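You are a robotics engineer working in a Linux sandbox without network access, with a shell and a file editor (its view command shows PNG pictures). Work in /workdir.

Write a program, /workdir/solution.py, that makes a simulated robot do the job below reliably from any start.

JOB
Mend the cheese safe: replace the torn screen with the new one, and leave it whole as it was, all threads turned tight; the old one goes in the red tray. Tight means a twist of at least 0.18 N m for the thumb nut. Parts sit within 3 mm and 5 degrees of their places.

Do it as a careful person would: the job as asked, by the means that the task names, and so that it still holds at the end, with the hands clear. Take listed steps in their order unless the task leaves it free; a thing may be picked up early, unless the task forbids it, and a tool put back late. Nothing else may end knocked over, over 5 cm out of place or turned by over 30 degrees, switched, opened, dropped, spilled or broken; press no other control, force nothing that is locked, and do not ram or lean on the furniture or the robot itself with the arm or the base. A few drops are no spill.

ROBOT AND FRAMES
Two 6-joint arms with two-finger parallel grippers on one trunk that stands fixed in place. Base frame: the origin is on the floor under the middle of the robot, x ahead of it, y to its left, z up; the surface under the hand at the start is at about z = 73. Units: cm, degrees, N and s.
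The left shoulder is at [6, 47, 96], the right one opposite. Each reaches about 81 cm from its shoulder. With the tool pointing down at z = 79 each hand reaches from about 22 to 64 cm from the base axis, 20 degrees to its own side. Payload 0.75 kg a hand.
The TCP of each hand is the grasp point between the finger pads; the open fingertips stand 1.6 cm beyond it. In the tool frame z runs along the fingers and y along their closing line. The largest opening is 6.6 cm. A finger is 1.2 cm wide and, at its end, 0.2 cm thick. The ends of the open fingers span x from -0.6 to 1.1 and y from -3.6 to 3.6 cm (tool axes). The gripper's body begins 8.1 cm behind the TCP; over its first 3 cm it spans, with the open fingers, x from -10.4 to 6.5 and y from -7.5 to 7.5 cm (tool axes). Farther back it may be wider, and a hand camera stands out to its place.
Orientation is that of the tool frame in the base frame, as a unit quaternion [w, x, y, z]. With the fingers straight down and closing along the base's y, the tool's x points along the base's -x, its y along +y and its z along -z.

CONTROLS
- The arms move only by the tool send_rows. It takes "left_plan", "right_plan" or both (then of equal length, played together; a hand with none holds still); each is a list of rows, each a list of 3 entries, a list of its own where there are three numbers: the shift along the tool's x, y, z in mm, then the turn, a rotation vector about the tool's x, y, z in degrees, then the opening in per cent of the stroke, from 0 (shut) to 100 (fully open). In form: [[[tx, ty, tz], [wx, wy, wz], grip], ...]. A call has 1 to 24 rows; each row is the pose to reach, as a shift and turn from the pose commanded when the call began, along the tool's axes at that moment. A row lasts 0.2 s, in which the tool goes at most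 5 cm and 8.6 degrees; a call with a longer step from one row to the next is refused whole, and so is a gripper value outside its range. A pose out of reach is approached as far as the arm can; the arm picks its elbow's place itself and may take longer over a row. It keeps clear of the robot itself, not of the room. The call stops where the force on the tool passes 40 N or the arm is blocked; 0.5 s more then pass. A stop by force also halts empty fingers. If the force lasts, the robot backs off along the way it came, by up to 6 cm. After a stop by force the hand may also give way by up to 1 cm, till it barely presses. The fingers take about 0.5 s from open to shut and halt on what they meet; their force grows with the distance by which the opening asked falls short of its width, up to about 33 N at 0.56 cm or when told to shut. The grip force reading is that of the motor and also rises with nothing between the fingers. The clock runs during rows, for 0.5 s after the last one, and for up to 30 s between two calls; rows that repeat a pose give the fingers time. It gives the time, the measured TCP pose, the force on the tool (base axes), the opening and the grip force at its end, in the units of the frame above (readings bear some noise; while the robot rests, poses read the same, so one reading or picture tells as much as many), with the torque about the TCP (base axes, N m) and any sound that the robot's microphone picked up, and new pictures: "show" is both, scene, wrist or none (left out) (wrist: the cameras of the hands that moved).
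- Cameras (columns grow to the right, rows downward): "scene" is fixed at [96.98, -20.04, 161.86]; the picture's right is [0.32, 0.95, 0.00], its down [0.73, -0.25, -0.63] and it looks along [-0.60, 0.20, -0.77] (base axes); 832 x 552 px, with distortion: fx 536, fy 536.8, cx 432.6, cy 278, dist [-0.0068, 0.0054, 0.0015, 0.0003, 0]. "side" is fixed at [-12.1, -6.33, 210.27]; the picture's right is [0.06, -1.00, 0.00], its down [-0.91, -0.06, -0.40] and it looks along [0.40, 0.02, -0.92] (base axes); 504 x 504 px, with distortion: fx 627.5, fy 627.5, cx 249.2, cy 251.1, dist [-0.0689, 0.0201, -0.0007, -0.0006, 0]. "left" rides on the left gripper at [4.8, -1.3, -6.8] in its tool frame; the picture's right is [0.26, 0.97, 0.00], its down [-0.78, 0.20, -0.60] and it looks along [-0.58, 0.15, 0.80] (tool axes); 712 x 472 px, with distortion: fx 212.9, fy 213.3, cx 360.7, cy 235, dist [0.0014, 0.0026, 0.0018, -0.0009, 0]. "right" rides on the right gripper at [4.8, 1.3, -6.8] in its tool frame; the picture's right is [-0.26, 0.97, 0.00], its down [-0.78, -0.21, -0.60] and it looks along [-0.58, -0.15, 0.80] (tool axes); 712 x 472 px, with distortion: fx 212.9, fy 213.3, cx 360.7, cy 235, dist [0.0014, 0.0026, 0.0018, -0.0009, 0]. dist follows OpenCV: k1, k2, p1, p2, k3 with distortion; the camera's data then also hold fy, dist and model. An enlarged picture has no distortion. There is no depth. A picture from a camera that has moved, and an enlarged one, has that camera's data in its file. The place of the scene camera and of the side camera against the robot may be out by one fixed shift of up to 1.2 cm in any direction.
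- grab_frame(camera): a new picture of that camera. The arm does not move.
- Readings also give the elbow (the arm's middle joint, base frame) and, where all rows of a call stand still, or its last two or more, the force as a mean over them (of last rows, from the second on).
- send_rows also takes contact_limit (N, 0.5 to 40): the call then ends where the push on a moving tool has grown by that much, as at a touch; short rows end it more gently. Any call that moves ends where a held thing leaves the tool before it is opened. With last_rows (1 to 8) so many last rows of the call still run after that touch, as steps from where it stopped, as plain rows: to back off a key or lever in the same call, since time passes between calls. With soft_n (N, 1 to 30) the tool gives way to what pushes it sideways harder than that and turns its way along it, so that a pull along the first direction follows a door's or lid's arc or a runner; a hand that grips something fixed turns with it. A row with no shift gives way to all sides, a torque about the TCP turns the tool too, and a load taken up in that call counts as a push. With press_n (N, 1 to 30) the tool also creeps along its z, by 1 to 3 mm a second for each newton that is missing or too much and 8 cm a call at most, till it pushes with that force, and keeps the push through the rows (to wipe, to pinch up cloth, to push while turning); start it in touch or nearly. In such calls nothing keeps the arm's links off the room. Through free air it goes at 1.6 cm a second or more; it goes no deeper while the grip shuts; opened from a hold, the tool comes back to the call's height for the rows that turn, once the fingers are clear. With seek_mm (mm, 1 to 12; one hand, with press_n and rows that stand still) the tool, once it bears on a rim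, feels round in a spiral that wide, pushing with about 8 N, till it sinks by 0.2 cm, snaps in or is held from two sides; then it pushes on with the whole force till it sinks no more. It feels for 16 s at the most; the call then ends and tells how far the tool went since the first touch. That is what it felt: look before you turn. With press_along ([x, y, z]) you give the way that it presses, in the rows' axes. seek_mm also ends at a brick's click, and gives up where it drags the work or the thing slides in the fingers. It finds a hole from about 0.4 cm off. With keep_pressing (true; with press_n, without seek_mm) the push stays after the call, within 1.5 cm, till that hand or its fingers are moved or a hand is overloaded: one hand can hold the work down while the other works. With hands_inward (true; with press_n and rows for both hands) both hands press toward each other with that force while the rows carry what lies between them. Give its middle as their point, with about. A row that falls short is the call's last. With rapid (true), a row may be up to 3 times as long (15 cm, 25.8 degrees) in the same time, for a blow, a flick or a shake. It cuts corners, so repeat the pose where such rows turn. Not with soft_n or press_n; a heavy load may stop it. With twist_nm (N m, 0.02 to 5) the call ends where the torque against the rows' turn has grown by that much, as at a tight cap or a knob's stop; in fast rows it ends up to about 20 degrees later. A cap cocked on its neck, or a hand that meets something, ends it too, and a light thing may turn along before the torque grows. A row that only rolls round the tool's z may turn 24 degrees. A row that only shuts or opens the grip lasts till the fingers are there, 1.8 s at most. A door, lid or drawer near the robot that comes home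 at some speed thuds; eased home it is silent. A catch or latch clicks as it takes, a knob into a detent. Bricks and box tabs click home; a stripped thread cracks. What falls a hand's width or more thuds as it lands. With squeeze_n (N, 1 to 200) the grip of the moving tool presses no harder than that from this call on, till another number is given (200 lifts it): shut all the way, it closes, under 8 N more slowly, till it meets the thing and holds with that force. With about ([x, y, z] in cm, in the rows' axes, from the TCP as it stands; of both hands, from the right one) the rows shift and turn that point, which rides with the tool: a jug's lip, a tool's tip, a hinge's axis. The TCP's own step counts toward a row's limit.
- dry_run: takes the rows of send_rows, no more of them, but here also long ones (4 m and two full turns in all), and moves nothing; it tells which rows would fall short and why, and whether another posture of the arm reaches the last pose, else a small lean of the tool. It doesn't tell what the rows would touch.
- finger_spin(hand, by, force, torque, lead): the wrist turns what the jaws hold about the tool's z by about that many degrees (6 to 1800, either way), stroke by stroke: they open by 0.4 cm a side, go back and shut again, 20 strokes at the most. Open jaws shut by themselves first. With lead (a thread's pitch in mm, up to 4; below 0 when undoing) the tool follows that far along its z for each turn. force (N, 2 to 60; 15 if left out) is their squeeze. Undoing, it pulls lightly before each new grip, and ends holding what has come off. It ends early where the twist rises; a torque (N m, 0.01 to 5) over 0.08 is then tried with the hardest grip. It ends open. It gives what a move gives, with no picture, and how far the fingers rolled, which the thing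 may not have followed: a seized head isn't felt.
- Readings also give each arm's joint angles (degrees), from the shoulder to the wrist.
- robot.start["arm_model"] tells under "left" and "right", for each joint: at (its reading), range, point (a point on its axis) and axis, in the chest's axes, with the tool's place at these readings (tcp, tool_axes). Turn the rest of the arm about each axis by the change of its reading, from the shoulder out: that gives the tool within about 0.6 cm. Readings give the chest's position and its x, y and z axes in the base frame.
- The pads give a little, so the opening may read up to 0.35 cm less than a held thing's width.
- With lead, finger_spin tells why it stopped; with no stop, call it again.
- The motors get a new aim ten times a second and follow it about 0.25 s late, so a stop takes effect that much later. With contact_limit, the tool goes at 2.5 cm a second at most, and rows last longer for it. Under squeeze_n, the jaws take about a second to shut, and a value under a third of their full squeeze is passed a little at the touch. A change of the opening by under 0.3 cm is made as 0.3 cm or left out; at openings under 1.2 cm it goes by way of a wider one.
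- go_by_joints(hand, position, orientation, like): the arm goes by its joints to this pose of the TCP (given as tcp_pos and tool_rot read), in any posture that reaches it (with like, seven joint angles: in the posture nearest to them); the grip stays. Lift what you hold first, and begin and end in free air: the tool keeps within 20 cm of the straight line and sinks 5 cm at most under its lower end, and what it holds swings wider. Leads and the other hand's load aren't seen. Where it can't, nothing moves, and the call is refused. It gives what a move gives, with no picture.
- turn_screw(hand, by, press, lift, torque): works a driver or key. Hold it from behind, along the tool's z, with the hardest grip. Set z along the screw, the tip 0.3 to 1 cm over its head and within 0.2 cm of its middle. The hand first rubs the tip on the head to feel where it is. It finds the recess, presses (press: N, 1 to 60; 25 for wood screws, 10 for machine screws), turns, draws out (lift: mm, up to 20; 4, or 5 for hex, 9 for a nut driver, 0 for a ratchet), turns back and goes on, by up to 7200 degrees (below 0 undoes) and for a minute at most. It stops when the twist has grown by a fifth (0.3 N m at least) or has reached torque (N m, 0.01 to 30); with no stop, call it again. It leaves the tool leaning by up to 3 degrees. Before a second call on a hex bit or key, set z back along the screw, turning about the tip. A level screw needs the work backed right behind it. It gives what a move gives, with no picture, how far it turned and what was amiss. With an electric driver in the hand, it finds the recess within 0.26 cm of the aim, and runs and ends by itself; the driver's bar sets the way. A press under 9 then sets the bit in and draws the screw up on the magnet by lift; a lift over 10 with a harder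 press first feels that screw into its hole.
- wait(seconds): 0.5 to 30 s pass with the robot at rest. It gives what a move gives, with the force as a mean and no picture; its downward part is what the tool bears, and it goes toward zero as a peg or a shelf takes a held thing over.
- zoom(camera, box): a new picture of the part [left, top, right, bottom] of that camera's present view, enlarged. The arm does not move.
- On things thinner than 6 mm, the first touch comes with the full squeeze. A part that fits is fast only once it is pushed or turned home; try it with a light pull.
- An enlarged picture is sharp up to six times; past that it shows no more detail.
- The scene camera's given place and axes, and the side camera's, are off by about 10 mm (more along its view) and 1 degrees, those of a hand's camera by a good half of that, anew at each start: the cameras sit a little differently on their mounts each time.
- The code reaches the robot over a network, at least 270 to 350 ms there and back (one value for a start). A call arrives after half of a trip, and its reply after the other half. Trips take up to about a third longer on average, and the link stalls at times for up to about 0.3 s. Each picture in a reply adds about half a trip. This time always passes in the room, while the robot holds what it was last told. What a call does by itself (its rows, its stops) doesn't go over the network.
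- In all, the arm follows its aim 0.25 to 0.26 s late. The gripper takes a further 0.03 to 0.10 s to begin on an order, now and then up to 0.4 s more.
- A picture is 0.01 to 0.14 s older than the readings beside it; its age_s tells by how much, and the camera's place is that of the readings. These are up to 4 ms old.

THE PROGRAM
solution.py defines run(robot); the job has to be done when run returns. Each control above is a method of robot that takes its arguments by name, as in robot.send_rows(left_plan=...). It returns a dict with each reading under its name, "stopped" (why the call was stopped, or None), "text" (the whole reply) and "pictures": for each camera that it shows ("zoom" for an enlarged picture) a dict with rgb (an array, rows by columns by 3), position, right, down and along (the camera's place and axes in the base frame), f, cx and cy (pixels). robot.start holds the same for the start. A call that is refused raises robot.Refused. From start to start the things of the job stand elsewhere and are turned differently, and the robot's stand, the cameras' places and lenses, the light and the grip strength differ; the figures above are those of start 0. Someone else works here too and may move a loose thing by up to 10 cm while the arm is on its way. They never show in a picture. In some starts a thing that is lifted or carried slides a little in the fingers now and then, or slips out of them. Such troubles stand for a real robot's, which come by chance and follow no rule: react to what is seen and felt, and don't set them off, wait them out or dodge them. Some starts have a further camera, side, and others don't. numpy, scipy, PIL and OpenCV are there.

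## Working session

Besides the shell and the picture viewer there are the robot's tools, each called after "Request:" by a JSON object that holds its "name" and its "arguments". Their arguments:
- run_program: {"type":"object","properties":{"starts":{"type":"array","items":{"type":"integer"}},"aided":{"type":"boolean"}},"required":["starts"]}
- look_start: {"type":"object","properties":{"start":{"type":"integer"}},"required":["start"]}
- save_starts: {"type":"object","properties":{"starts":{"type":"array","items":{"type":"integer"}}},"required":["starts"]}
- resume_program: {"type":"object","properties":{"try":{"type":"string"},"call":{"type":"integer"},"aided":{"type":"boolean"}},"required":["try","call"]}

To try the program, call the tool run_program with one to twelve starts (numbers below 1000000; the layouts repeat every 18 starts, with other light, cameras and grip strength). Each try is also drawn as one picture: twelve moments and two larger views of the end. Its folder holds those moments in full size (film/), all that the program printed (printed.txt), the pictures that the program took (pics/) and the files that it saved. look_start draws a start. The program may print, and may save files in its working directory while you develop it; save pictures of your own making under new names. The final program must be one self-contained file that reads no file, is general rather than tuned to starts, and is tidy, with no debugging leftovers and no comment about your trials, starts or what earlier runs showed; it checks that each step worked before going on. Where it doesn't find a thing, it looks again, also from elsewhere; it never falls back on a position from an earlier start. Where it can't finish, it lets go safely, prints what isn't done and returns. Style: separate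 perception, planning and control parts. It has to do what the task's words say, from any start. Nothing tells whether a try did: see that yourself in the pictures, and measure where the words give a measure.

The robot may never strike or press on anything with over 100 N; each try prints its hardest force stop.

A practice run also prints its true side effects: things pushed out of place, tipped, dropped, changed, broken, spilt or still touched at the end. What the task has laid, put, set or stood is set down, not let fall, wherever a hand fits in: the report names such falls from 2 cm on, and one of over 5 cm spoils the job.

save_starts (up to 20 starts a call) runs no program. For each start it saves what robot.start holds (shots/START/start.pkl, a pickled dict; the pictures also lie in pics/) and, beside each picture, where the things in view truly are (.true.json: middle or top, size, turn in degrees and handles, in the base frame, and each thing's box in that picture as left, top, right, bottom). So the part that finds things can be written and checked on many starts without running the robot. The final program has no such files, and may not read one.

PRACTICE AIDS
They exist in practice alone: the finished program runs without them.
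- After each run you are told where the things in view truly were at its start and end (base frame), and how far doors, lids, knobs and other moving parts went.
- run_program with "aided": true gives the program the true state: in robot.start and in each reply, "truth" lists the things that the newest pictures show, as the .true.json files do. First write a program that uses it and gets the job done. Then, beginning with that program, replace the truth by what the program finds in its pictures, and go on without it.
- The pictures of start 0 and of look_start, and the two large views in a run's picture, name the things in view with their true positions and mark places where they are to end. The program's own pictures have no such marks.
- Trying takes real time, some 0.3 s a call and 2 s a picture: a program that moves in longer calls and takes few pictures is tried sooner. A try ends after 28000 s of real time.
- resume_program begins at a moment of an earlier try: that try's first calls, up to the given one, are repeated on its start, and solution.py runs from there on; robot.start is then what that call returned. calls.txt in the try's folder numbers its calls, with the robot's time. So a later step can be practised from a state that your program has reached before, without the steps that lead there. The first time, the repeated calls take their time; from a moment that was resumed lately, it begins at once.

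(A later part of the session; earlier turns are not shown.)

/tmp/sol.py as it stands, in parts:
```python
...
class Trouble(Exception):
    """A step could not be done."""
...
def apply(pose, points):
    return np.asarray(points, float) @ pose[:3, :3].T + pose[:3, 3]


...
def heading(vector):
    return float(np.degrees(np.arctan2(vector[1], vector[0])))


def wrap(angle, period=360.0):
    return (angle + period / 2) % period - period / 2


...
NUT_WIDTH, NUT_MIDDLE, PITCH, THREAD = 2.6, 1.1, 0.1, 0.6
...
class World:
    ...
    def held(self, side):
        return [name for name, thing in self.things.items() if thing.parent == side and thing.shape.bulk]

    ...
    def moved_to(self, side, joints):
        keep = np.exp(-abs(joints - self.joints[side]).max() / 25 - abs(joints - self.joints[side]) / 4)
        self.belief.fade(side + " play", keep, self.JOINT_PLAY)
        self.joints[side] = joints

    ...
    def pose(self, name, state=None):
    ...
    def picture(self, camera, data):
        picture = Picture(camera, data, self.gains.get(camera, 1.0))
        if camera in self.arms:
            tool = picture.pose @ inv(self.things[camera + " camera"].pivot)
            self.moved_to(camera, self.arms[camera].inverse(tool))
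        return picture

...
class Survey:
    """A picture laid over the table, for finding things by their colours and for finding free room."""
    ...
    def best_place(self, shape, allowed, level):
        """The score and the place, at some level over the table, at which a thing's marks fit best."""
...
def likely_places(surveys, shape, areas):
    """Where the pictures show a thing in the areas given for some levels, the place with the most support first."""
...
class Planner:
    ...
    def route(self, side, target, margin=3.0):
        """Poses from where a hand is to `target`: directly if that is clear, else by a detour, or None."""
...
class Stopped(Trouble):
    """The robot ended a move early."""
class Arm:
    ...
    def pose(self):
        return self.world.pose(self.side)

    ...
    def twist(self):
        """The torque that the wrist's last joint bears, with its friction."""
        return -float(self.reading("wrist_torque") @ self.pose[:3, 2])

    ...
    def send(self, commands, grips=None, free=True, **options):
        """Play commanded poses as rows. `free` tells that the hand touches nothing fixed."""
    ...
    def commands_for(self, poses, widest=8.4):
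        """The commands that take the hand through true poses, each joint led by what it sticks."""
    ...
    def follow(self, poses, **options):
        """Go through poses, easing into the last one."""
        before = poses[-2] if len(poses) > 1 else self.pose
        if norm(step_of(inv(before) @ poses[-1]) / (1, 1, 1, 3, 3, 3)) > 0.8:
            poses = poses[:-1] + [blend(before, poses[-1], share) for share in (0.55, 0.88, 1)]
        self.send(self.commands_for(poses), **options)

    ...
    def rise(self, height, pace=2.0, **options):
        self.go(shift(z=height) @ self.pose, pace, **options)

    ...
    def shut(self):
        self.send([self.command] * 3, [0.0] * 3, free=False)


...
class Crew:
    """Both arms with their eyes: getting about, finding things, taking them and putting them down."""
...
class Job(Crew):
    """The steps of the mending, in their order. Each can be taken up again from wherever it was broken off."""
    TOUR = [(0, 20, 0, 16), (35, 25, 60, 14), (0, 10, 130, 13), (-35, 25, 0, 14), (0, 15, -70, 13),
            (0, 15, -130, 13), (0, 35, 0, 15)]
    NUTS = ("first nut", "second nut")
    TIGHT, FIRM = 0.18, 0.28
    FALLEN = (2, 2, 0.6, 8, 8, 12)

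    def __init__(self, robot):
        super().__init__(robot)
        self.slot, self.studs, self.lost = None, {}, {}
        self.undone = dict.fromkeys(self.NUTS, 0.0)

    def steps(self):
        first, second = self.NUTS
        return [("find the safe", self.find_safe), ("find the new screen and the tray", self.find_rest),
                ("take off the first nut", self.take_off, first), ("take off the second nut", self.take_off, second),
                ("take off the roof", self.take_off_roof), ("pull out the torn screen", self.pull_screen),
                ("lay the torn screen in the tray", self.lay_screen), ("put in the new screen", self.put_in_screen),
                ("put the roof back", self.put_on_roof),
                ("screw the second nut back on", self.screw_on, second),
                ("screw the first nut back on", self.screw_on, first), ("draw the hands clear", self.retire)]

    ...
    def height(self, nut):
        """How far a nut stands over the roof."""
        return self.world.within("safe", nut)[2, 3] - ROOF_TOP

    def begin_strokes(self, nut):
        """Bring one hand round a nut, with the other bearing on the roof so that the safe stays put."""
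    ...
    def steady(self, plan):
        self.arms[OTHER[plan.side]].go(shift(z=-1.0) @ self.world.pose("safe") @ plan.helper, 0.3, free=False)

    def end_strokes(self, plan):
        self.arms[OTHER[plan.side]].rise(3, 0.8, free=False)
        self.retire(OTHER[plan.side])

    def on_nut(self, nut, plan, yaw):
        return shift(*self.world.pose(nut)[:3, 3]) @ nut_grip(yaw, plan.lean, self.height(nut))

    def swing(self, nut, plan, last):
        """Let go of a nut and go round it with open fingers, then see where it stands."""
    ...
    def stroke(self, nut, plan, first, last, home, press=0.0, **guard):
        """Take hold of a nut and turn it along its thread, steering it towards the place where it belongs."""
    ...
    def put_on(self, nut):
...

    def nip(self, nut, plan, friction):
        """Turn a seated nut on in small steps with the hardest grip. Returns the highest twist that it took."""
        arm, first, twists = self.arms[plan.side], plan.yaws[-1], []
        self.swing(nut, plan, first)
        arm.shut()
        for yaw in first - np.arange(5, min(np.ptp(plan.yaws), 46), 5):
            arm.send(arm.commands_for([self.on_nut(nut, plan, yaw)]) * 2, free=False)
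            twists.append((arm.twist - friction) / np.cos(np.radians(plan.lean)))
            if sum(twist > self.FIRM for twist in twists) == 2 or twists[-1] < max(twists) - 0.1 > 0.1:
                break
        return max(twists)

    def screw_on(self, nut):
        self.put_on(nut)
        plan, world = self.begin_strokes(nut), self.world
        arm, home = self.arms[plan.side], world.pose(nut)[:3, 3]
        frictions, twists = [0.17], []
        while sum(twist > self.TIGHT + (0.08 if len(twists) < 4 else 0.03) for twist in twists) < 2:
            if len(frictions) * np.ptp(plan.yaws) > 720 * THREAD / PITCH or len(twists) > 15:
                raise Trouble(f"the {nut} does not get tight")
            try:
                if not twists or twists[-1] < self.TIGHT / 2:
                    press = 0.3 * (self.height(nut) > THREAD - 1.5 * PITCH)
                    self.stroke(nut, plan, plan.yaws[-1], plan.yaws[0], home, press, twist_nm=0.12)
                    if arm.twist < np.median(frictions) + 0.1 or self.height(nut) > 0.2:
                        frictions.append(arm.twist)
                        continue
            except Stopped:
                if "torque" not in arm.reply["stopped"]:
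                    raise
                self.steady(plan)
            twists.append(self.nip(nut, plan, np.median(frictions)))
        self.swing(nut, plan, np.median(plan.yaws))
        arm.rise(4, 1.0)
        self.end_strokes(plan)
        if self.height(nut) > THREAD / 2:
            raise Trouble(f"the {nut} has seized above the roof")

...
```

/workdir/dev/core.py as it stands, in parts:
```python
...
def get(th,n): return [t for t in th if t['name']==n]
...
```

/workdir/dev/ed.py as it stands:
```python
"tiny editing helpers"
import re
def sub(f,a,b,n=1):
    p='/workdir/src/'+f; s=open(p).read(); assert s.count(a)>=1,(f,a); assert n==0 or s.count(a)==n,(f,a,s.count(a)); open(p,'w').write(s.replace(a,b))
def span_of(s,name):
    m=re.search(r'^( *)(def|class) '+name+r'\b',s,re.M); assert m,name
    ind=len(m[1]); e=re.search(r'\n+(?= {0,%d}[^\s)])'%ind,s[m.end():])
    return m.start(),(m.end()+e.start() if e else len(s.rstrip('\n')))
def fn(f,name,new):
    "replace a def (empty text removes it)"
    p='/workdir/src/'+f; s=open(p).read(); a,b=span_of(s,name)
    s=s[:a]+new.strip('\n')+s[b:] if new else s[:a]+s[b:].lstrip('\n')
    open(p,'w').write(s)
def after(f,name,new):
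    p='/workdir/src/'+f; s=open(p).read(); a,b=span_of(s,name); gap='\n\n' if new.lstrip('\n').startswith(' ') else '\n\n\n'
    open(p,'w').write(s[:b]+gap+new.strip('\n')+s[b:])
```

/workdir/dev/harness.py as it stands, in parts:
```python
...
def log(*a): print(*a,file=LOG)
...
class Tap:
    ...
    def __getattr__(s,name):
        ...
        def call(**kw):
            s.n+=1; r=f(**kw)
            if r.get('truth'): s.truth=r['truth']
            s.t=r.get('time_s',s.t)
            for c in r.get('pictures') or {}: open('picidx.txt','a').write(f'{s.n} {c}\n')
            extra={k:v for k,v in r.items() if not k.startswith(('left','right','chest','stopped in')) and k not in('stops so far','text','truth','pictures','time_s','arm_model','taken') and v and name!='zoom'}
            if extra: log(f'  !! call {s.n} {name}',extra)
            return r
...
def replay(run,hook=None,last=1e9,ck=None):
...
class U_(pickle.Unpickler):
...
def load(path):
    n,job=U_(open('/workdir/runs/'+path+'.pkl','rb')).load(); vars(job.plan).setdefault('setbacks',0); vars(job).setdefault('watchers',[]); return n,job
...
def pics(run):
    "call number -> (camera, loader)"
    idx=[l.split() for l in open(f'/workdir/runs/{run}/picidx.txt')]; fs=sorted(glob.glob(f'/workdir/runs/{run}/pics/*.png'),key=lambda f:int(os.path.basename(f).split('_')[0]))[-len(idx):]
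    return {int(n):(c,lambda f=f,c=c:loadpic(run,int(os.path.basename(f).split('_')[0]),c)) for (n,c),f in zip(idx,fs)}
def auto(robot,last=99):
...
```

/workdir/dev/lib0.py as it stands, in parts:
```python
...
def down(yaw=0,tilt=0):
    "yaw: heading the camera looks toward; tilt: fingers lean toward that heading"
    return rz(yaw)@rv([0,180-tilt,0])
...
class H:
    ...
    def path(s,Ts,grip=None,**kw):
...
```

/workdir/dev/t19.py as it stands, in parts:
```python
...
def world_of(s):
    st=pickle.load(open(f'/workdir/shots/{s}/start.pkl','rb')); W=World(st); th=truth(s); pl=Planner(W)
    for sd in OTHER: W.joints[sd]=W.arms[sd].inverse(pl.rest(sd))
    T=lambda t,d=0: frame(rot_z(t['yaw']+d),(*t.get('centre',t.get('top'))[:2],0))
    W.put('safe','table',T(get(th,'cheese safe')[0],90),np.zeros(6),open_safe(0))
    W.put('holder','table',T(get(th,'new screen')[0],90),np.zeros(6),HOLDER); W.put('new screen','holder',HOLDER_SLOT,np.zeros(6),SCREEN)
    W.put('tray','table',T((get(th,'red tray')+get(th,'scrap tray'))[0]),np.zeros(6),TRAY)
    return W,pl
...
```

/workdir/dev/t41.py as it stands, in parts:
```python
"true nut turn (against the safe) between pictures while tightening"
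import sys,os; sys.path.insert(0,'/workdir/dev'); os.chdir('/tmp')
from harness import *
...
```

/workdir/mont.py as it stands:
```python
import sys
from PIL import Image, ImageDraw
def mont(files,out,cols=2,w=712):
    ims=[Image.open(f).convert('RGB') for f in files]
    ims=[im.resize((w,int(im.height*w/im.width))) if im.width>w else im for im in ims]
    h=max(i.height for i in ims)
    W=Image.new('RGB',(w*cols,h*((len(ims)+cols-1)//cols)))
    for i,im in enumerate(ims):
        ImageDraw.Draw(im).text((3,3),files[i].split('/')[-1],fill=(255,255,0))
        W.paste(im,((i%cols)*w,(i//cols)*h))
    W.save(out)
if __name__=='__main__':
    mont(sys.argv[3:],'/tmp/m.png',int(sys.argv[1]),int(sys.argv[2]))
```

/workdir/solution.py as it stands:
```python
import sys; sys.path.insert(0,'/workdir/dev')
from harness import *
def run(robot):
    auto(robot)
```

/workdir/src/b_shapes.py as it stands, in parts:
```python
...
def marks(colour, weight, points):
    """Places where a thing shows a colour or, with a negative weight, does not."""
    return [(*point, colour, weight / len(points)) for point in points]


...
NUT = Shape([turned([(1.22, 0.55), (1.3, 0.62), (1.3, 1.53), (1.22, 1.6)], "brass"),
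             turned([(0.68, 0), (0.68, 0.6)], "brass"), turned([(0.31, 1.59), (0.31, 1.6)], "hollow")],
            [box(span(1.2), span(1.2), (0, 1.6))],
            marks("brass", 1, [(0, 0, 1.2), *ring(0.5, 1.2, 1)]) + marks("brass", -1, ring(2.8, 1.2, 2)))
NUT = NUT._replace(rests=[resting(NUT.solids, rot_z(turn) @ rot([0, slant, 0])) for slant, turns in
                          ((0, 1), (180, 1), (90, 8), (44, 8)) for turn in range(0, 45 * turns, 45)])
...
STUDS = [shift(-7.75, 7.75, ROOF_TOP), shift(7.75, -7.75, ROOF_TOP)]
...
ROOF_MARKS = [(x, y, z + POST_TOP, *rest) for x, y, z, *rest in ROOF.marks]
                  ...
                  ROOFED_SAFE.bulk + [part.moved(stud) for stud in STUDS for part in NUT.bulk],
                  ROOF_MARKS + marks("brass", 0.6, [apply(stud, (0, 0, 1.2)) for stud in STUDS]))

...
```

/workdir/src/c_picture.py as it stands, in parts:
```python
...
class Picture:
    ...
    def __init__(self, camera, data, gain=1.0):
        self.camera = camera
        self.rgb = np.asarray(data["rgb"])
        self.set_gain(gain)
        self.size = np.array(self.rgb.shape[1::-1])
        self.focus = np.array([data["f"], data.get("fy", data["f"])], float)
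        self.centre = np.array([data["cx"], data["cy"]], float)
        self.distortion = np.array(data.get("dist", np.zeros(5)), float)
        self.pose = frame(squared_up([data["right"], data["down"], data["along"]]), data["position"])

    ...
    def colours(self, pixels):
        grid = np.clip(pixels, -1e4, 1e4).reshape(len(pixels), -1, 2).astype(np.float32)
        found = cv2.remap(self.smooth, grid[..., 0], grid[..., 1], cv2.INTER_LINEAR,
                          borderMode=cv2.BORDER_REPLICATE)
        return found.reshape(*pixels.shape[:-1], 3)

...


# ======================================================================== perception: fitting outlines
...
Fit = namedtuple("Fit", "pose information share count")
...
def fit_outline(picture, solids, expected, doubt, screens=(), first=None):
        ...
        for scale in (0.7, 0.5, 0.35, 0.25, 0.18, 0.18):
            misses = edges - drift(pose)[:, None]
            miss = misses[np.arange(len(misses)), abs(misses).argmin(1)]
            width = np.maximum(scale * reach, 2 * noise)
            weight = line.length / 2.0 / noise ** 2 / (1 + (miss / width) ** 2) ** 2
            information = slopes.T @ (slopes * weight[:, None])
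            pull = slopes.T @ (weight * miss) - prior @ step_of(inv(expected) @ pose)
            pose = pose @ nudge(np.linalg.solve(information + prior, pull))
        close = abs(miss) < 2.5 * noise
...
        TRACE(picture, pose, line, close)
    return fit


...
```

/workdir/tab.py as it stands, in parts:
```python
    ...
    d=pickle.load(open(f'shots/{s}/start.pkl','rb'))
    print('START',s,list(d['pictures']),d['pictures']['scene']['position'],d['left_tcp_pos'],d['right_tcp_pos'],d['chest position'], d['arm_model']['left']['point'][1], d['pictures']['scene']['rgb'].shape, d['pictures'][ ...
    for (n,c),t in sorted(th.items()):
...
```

View /tmp/m.png

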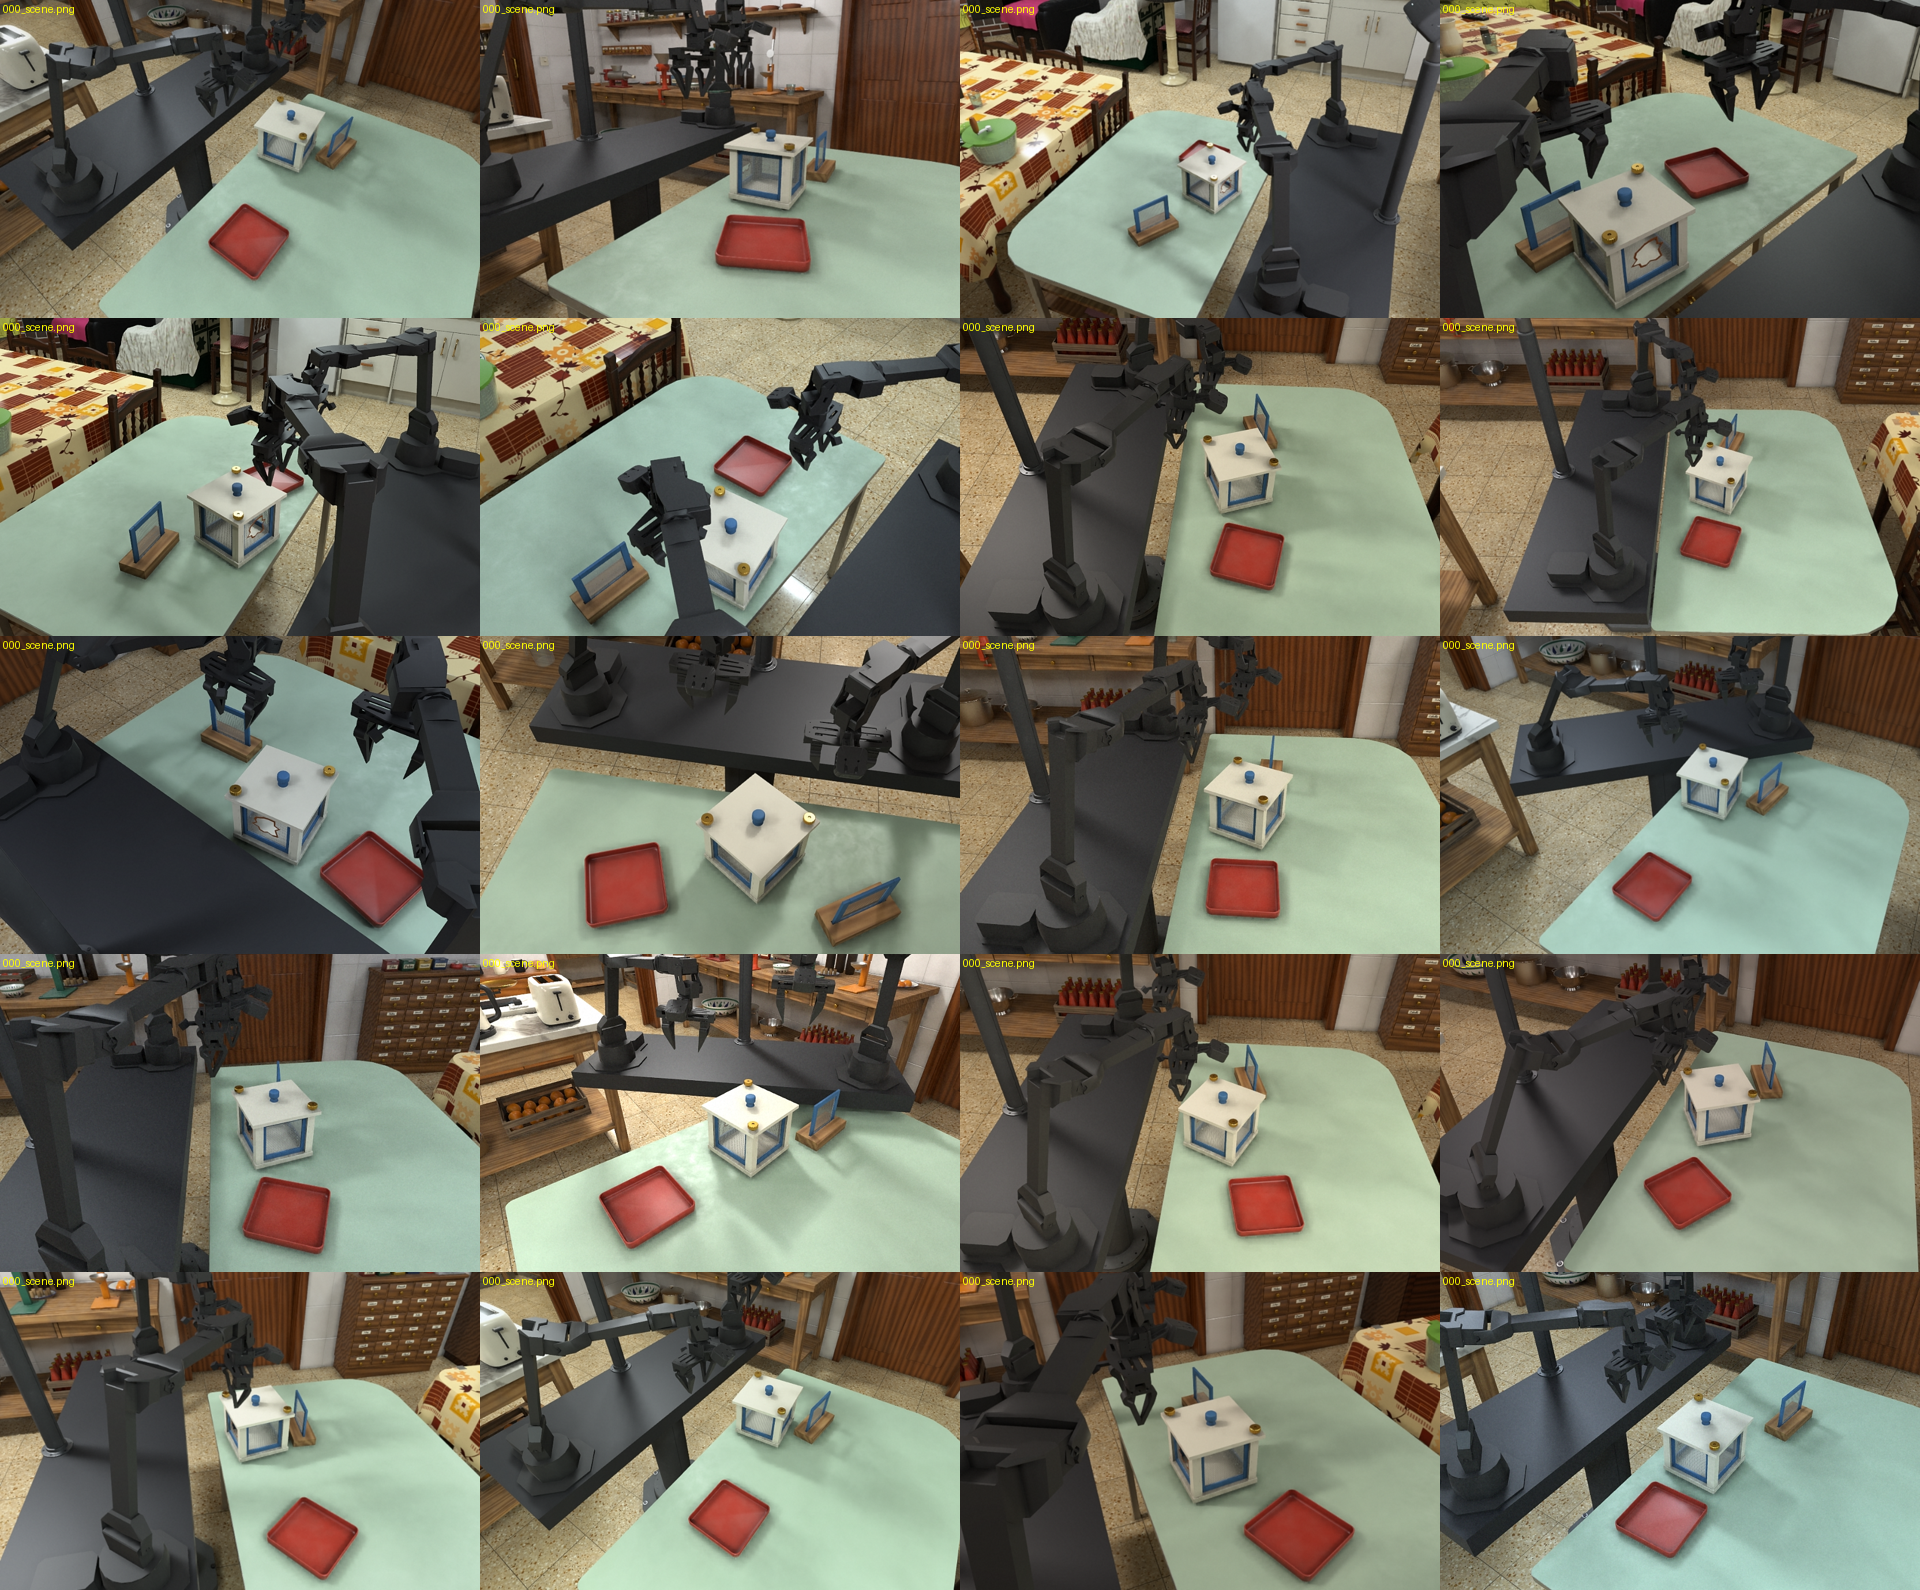

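```bash
cd /workdir; cat > /tmp/e9.py <<'EOF'
import sys; sys.path.insert(0,'/workdir/dev')
from ed import *
C='c_picture.py'
sub(C,'''        close = abs(miss) < 2.5 * noise
        fit = Fit(pose, information, close.mean(), int(close.sum()))
''','''        close = abs(miss) < 2.5 * noise
        excused = ~close & (line.colour == "white") & picture.burnt_out(pixels + 2 * normals)
        fit = Fit(pose, information, close.sum() / (len(close) - 0.75 * excused.sum()), int(close.sum()))
''')
after(C,'colours','''
    def burnt_out(self, pixels):
        """Where the picture is too bright to show the edge of something white."""
        return (self.colours(pixels[:, None])[:, 0] / self.brightest).min(1) > 0.94
''')
EOF
python /tmp/e9.py; cat > dev/t42.py <<'EOF'
"replay: shares of a thing's fits"
import sys,os; sys.path.insert(0,'/workdir/dev'); os.chdir('/tmp')
from harness import *
import harness
SAVE[0]=False
for run in sys.argv[2:]:
    S={}; low=[]
    def seen(p,n,f,st,su):
        if n==sys.argv[1] and p.camera in OTHER:
            S.setdefault(p.camera,[]).append(f.share)
            if f.share<.5: low.append((p.k,p.camera[0],round(f.share,2),f.count))
    core.SEEN=seen; replay(run,last=420)
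    print(run,*[f"{c}: {np.percentile(S[c],10):.2f}/{np.median(S[c]):.2f}" for c in S],[(int(a),b,float(c),d) for a,b,c,d in low][:24])
EOF
timeout 560 python dev/t42.py safe 030_start5 030_start17 030_start21
```

```text
030_start5 left: 0.57/0.87 right: 0.68/0.79 [(8, 'l', 0.28, 96), (8, 'l', 0.31, 92), (8, 'l', 0.26, 90), (8, 'l', 0.24, 70), (8, 'l', 0.27, 87), (8, 'l', 0.23, 69)]
030_start17 left: 0.38/0.71 right: 0.68/0.90 [(8, 'l', 0.29, 82), (8, 'l', 0.25, 75), (8, 'l', 0.26, 72), (8, 'l', 0.27, 83), (359, 'l', 0.33, 32), (362, 'l', 0.4, 47), (365, 'l', 0.46, 61), (368, 'l', 0.46, 64), (374, 'l', 0.48, 71), (377, 'l', 0.38, 56), (380, 'l', 0.35, 52), (383, 'l', 0.37, 56)]
030_start21 left: 0.27/0.75 right: 0.30/0.69 [(8, 'l', 0.14, 31), (8, 'l', 0.19, 47), (8, 'l', 0.18, 42), (8, 'l', 0.46, 93), (8, 'l', 0.29, 56), (8, 'l', 0.48, 93), (8, 'l', 0.21, 65), (8, 'l', 0.19, 64), (8, 'l', 0.24, 66), (8, 'l', 0.22, 71), (8, 'l', 0.38, 135), (8, 'l', 0.29, 75), (11, 'r', 0.3, 129), (11, 'r', 0.36, 136), (11, 'r', 0.33, 138), (11, 'r', 0.37, 164), (11, 'r', 0.29, 142), (11, 'r', 0.38, 161), (11, 'r', 0.31, 117), (11, 'r', 0.26, 106), (11, 'r', 0.29, 104), (11, 'r', 0.26, 101), (11, 'r', 0.26, 87), (11, 'r', 0.28, 102)]
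```

```bash
cd /workdir/runs; grep " see " 030_start21/log.txt | head -60 | awk '{printf "%s%s %s/%s; ", $2,substr($3,1,1),$5,$6}'; ls 030_start21/dbg_00[0-2]* | head -5; python /workdir/mont.py 2 712 $(ls 030_start21/dbg_00[0-2]* | head -3) 030_start17/dbg_0365_left.jpg
```

```text
8l 0.13/31; 8l 0.19/47; 8l 0.16/42; 8l 0.47/93; 8l 0.29/56; 8l 0.48/93; 8l 0.20/65; 8l 0.19/64; 8l 0.24/66; 8l 0.22/71; 8l 0.38/135; 8l 0.29/75; 11r 0.30/129; 11r 0.36/136; 11r 0.33/138; 11r 0.37/164; 11r 0.29/142; 11r 0.38/161; 11r 0.31/117; 11r 0.26/106; 11r 0.29/104; 11r 0.26/101; 11r 0.26/87; 11r 0.28/102; 13r 0.51/150; 13r 0.45/147; 13r 0.36/124; 13r 0.48/147; 13r 0.34/112; 13r 0.42/121; 13r 0.49/178; 13r 0.52/174; 13r 0.39/143; 13r 0.37/123; 13r 0.27/94; 13r 0.33/111; 22l 0.88/326; 24l 0.90/302; 26l 0.97/58; 26l 0.88/314; 28l 0.84/287; 30l 0.96/325; 32l 1.00/60; 32l 0.85/311; 34l 0.96/354; 36l 0.95/325; 38l 0.94/375; 41r 0.37/23; 41r 0.95/320; 43r 0.86/309; 45r 0.95/275; 47r 1.00/74; 47r 0.96/345; 49r 0.96/319; 51r 0.97/297; 53r 0.94/356; 55s 0.78/138; 56s 0.83/343; 62l 0.89/196; 64l 0.90/229; 030_start21/dbg_0008_left.jpg
030_start21/dbg_0011_right.jpg
030_start21/dbg_0013_right.jpg
030_start21/dbg_0022_left.jpg
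030_start21/dbg_0024_left.jpg
```

View /tmp/m.png

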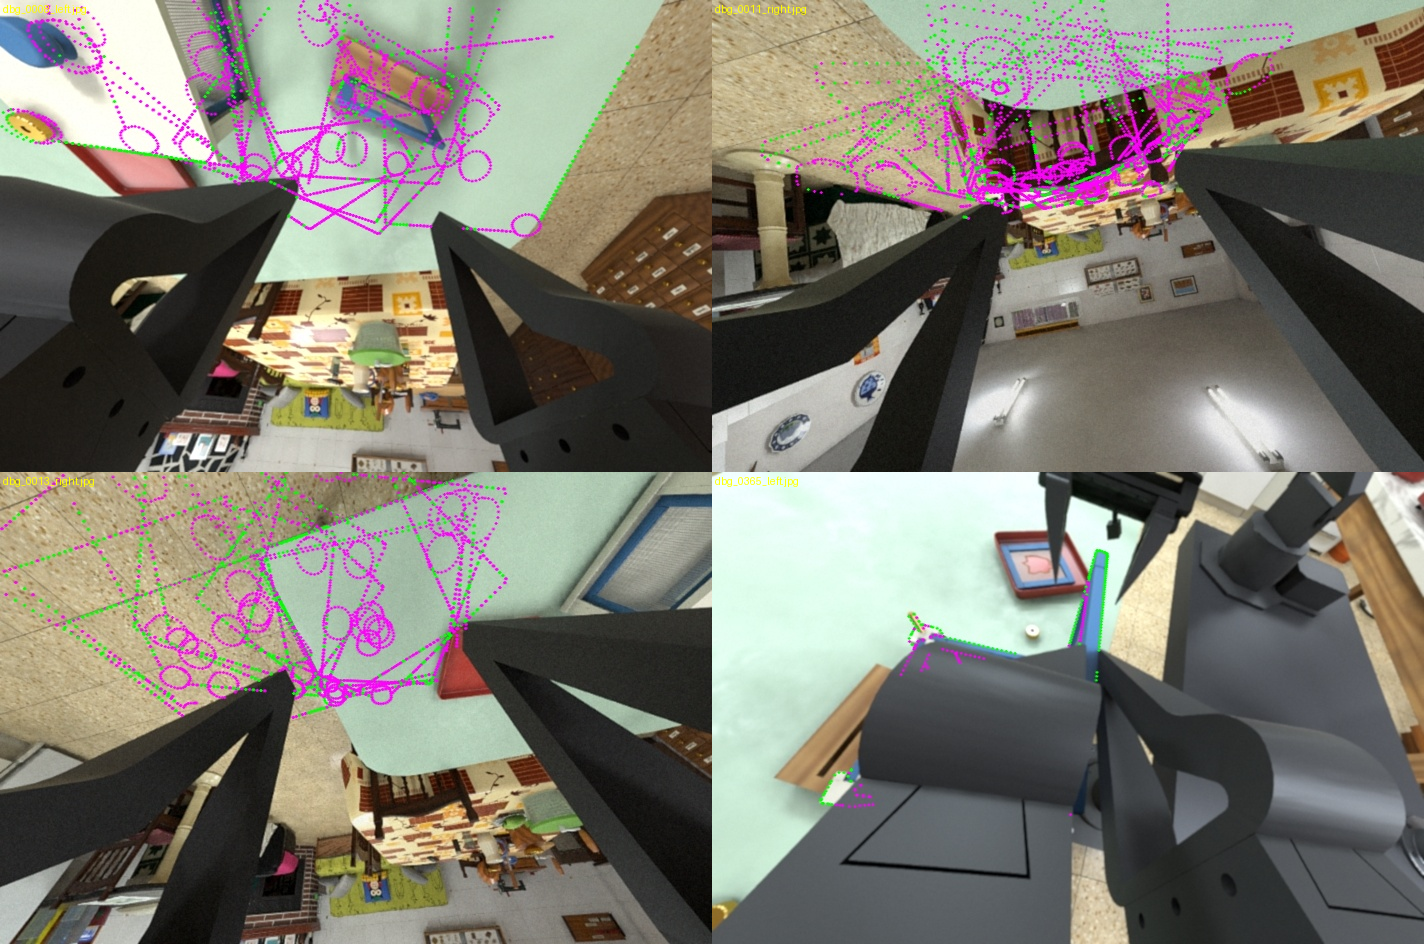

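```bash
cd /workdir; cat > dev/t43.py <<'EOF'
"first survey of each run: the safe's best place per camera against the truth"
import sys,os; sys.path.insert(0,'/workdir/dev'); os.chdir('/tmp')
from harness import *
def first_survey(run):
    f=open(f'/workdir/runs/{run}/ops.pkl','rb'); W=U_(f).load(); P=pics(run); out=[]; T=None
    while len(out)<len(W.cameras):
        name,a,k,W.openings,n,th=U_(f).load()
        if name=='picture':
            out.append(Survey(W,W.picture(a[0],P[a[1]][1]()))); T=(get(th,'cheese safe') or [T])[0]
        elif name=='moved_to': W.moved_to(*a)
    return W,out,T
if __name__=='__main__':
  for run in sorted(glob.glob('/workdir/runs/029_*')+glob.glob('/workdir/runs/030_*')):
    run=run.split('/')[-1]; W,S,T=first_survey(run)
    if '029' in run and os.path.exists('/workdir/runs/030'+run[3:]): continue
    r=[(s.picture.camera[:2],*s.best_place(SHUT_SAFE,AHEAD,0)) for s in S]
    pl=likely_places(S,SHUT_SAFE,{0:AHEAD})
    print(run[4:],*[f"{c} {sc:.2f}@{norm(p[:2,3]-T['centre'][:2]):.0f}" for c,sc,p in r],'|',[(round(norm(p[:2,3]-T['centre'][:2])),round(wrap(heading(p[:3,0])-T['yaw']-90,180))) for p in pl])
EOF
python dev/t43.py
```

```text
start10 sc 1.02@26 ri 0.88@91 le 1.00@15 si 1.31@2 | [(2, -40), (26, -20), (15, -65), (91, 75)]
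start11 sc 1.36@2 ri 0.95@19 le 0.86@16 si 1.39@1 | [(1, -1), (19, -66), (16, -61)]
start14 sc 1.40@3 ri 0.95@54 le 0.83@19 si 0.97@73 | [(3, 1), (73, -54), (54, -9), (19, 71)]
start16 sc 1.32@3 ri 0.71@63 le 0.79@3 si 1.36@1 | [(1, 1), (63, 41)]
start2 sc 1.40@4 ri 0.74@54 le 0.81@30 si 1.00@4 | [(4, 2), (4, 2), (30, 7), (54, 17)]
start3 sc 1.06@1 ri 0.91@23 le 0.86@17 si 1.40@3 | [(3, 4), (23, 34), (17, 24)]
start4 sc 1.03@19 ri 0.81@7 le 0.93@18 si 1.37@1 | [(1, 1), (19, 56), (7, -34)]
start6 sc 1.44@1 ri 0.75@60 le 0.86@18 si 1.44@2 | [(2, 1), (18, 71), (60, 31)]
start0 sc 0.88@1 ri 0.90@87 le 0.85@16 si 1.34@1 | [(1, -1), (87, -81), (16, -21)]
start1 sc 1.38@2 ri 0.70@21 le 0.77@48 si 1.34@0 | [(2, 2), (48, -3), (21, 27)]
start12 sc 1.42@1 ri 0.86@56 le 1.03@1 si 1.17@2 | [(1, 0), (56, -5)]
start13 sc 1.32@6 ri 0.71@64 le 0.87@52 si 1.43@2 | [(2, -3), (6, -3), (52, -28), (64, 2)]
start15 sc 1.47@3 ri 0.78@22 le 0.89@19 si 1.33@1 | [(3, 2), (19, 37), (22, 32)]
start17 sc 1.34@5 ri 0.91@86 le 0.94@23 si 1.35@1 | [(1, 1), (5, -9), (23, 46), (86, 31)]
start20 sc 0.91@2 ri 0.84@55 le 0.78@31 si 1.39@2 | [(2, 2), (55, 77), (31, 7)]
start21 sc 0.92@61 ri 0.83@48 le 0.78@51 si 1.01@27 | [(27, -41), (61, -36), (48, 19), (51, -31)]
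start5 sc 1.07@4 ri 0.80@52 le 0.79@48 si 1.40@1 | [(1, 1), (52, 16), (48, 1)]
start7 sc 1.41@2 ri 0.74@17 le 0.74@49 si 1.43@1 | [(1, -1), (49, -21), (17, 4)]
start8 sc 1.41@4 ri 0.95@3 le 0.80@51 si 1.35@1 | [(4, 0), (51, 20)]
start9 sc 1.36@1 ri 0.72@58 le 0.93@1 si 1.40@2 | [(2, 0), (58, -10)]
```

```bash
cd /workdir; python - <<'EOF'
import sys; sys.path.insert(0,'/workdir/dev')
from ed import *
sub('b_shapes.py','''                  ROOF_MARKS + marks("brass", 0.6, [apply(stud, (0, 0, 1.2)) for stud in STUDS]))''','''                  ROOF_MARKS + [(*apply(stud, point), colour, 0.3 * weight) for stud in STUDS
                                for *point, colour, weight in NUT.marks])''')
EOF
python dev/t43.py
```

```text
start10 sc 0.71@26 ri 0.64@18 le 0.77@15 si 0.95@1 | [(1, 5), (15, -65), (26, -20), (18, -60)]
start11 sc 1.24@1 ri 0.70@21 le 0.63@16 si 1.23@1 | [(1, 4), (21, 34), (16, -61)]
start14 sc 1.32@3 ri 0.75@13 le 0.50@19 si 0.92@2 | [(3, 1), (13, 76), (19, 66)]
start16 sc 1.13@2 ri 0.54@25 le 0.71@3 si 1.14@1 | [(1, 1), (25, -14)]
start2 sc 1.20@4 ri 0.51@79 le 0.73@30 si 0.75@3 | [(4, 2), (3, -3), (30, 2), (79, -68)]
start3 sc 0.82@1 ri 0.64@23 le 0.60@17 si 1.28@3 | [(3, 4), (23, 89), (17, 19)]
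start4 sc 0.75@15 ri 0.74@7 le 0.68@18 si 1.22@1 | [(1, 1), (15, 1), (7, -29), (18, 76)]
start6 sc 1.34@1 ri 0.57@16 le 0.69@24 si 1.22@2 | [(1, 1), (24, -4), (16, -29)]
start0 sc 0.69@1 ri 0.62@80 le 0.74@13 si 1.33@1 | [(1, -1), (13, -6), (80, -41)]
start1 sc 1.18@2 ri 0.56@21 le 0.65@25 si 1.31@0 | [(0, 2), (25, 7), (21, 17)]
start12 sc 1.32@1 ri 0.48@16 le 0.90@1 si 1.07@2 | [(1, 0), (16, 60)]
start13 sc 1.18@7 ri 0.52@19 le 0.71@21 si 1.27@1 | [(1, -3), (7, 2), (21, -23), (19, -18)]
start15 sc 1.42@3 ri 0.53@22 le 0.68@19 si 1.27@1 | [(3, 2), (19, 37), (22, 32)]
start17 sc 1.14@4 ri 0.68@17 le 0.75@23 si 1.17@1 | [(1, 1), (23, 46), (17, 81)]
start20 sc 0.75@2 ri 0.50@20 le 0.67@32 si 1.36@2 | [(2, 2), (32, 7), (20, -18)]
start21 sc 0.63@33 ri 0.56@23 le 0.65@34 si 0.88@2 | [(2, -1), (34, 74), (23, 89)]
start5 sc 0.83@4 ri 0.59@53 le 0.57@25 si 1.34@1 | [(1, 1), (53, 21), (25, 86)]
start7 sc 1.30@2 ri 0.65@17 le 0.56@25 si 1.27@1 | [(2, -1), (17, -1), (25, -6)]
start8 sc 1.26@4 ri 0.69@3 le 0.64@34 si 1.30@1 | [(1, 0), (34, -85)]
start9 sc 1.29@1 ri 0.56@17 le 0.89@1 si 1.33@2 | [(2, 0), (17, 25)]
```

```bash
cd /workdir; cat > /tmp/e10.py <<'EOF'
import sys; sys.path.insert(0,'/workdir/dev')
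from ed import *
J='i_job.py'
sub(J,'TIGHT, FIRM = 0.18, 0.28','TIGHT, FIRM = 0.18, 0.5')
fn(J,'nip','''
    def nip(self, nut, plan, friction):
        """Turn a seated nut on in small steps with the hardest grip, till that slips. Returns each step's twist."""
        arm, first, twists = self.arms[plan.side], plan.yaws[-1], []
        self.swing(nut, plan, first)
        arm.shut()
        for yaw in first - np.arange(5, min(np.ptp(plan.yaws), 46), 5):
            arm.send(arm.commands_for([self.on_nut(nut, plan, yaw)]) * 2, free=False)
            twists.append((arm.twist - friction) / np.cos(np.radians(plan.lean)))
            if sum(twist > self.FIRM for twist in twists) == 2 or twists[-1] < max(twists) - 0.1 > 0.1:
                break
        NOTE("nip", nut, self.height(nut), friction, np.array(twists), plan.lean)
        return twists

    def run_down(self, nut, plan, home, frictions):
        """Turn a nut on by one stroke. Returns whether it met its seat; if not, the stroke tells of the friction."""
        arm, press = self.arms[plan.side], 0.3 * (self.height(nut) > THREAD - 1.5 * PITCH)
        try:
            self.stroke(nut, plan, plan.yaws[-1], plan.yaws[0], home, press, twist_nm=0.12)
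        except Stopped:
            if "torque" not in arm.reply["stopped"]:
                raise
            self.steady(plan)
            return True
        if arm.twist > np.median(frictions) + 0.1 and self.height(nut) < 2 * PITCH:
            return True
        frictions.append(arm.twist)
        return False
''')
fn(J,'screw_on','''
    def screw_on(self, nut):
        """Put a nut on and turn it down. One reading of the twist is unsure, so it has to stay high over many steps."""
        self.put_on(nut)
        plan = self.begin_strokes(nut)
        home, frictions, nips = self.world.pose(nut)[:3, 3], [0.17], []

        def steps_over(level):
            return sum(twist > level for twists in nips for twist in twists)

        while steps_over(self.TIGHT + 0.01) < 16 and steps_over(self.FIRM) < 4:
            if len(frictions) * np.ptp(plan.yaws) > 720 * THREAD / PITCH or len(nips) > 24:
                raise Trouble(f"the {nut} does not get tight")
            if (nips and max(nips[-1]) > self.TIGHT / 2) or self.run_down(nut, plan, home, frictions):
                nips.append(self.nip(nut, plan, np.median(frictions)))
        self.swing(nut, plan, np.median(plan.yaws))
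        self.arms[plan.side].rise(4, 1.0)
        self.end_strokes(plan)
        if self.height(nut) > THREAD / 2:
            raise Trouble(f"the {nut} has seized above the roof")
''')
EOF
python /tmp/e10.py; python dev/build.py /tmp/sol.py; cp solution.py dev/stub.py; grep -h "stopped" runs/030_start0/log.txt | cut -c1-260 | tail -4; grep -hc "crack" runs/0*/calls.txt | sort | uniq -c; grep -h '!!' runs/030*/log.txt | grep -o "'[a-z_ ]*':" | sort | uniq -c; tail -3 runs/030_start0/calls.txt | cut -c1-300
```

```text
unused ['run']
undefined []
unknown attrs []
long [] lines 2455
  !! call 638 send_rows {'stopped': 'stopped in row 2 (left hand): the held thing left the tool; the commanded pose is now the measured one'}
n638 t1361.7 SETBACK Stopped('the left arm stopped in row 2 (left hand): the held thing left the tool; the commanded pose is now the measured one')
  !! call 658 send_rows {'stopped': 'stopped in row 4 (left hand): the torque grew by the amount asked; the commanded pose is now the measured one'}
  !! call 929 send_rows {'stopped': 'stopped in row 6 (left hand): the torque grew by the amount asked; the commanded pose is now the measured one'}
     82 0
     33 'stopped':
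953 1980.9 s send_rows
954 1985.2 s send_rows
955 1986.5 s send_rows
```

```bash
cd /workdir; cat >> dev/harness.py <<'EOF'

def which_start(robot):
    def far(s):
        st=pickle.load(open(s+'/start.pkl','rb'))
        return norm(np.subtract(st['pictures']['scene']['position'],robot.start['pictures']['scene']['position']))+norm(np.subtract(st['left_tcp_pos'],robot.start['left_tcp_pos']))
    s=min(glob.glob('/workdir/shots/*'),key=far); return int(s.split('/')[-1]) if far(s)<.5 else None
def inject(name,skip,share):
    "practice only: let go of a carried thing part way along its (skip+1)-th route"
    travel=Crew.travel; n=[skip]
    def t(s,side,pose):
        if name in s.world.held(side) and norm(pose[:3,3]-s.arms[side].pose[:3,3])>8:
            n[0]-=1
            if n[0]==-1:
                arm=s.arms[side]; path=s.plan.route(side,pose); arm.follow(path[:max(1,int(len(path)*share))])
                log('INJECT drop',name,s.world.pose(name)[:3,3]); arm.loaded=False
                arm.send([arm.command]*4,[100.]*4,free=False); arm.shut(); arm.loaded=True
                raise Stopped('injected drop')
        return travel(s,side,pose)
    Crew.travel=t
def trial(robot,faults={},noside=()):
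    s=which_start(robot); log('start',s)
    if s in noside: robot.start['pictures'].pop('side',None)
    if s in faults: inject(*faults[s])
    return auto(robot)
EOF
cat > solution.py <<'EOF'
import sys; sys.path.insert(0,'/workdir/dev')
from harness import *
def run(robot):
    trial(robot,{22:('torn screen',1,.6),24:('new screen',0,.3),26:('roof',0,.6),27:('second nut',1,.95),29:('new screen',0,.6),31:('torn screen',1,.9)},noside=(22,28,30,32,33,36))
EOF
python -c "
import sys; sys.path.insert(0,'/workdir/dev'); import os; os.chdir('/tmp'); from harness import *
class R: start=pickle.load(open('/workdir/shots/24/start.pkl','rb'))
print(which_start(R))"
```

```text
24
```

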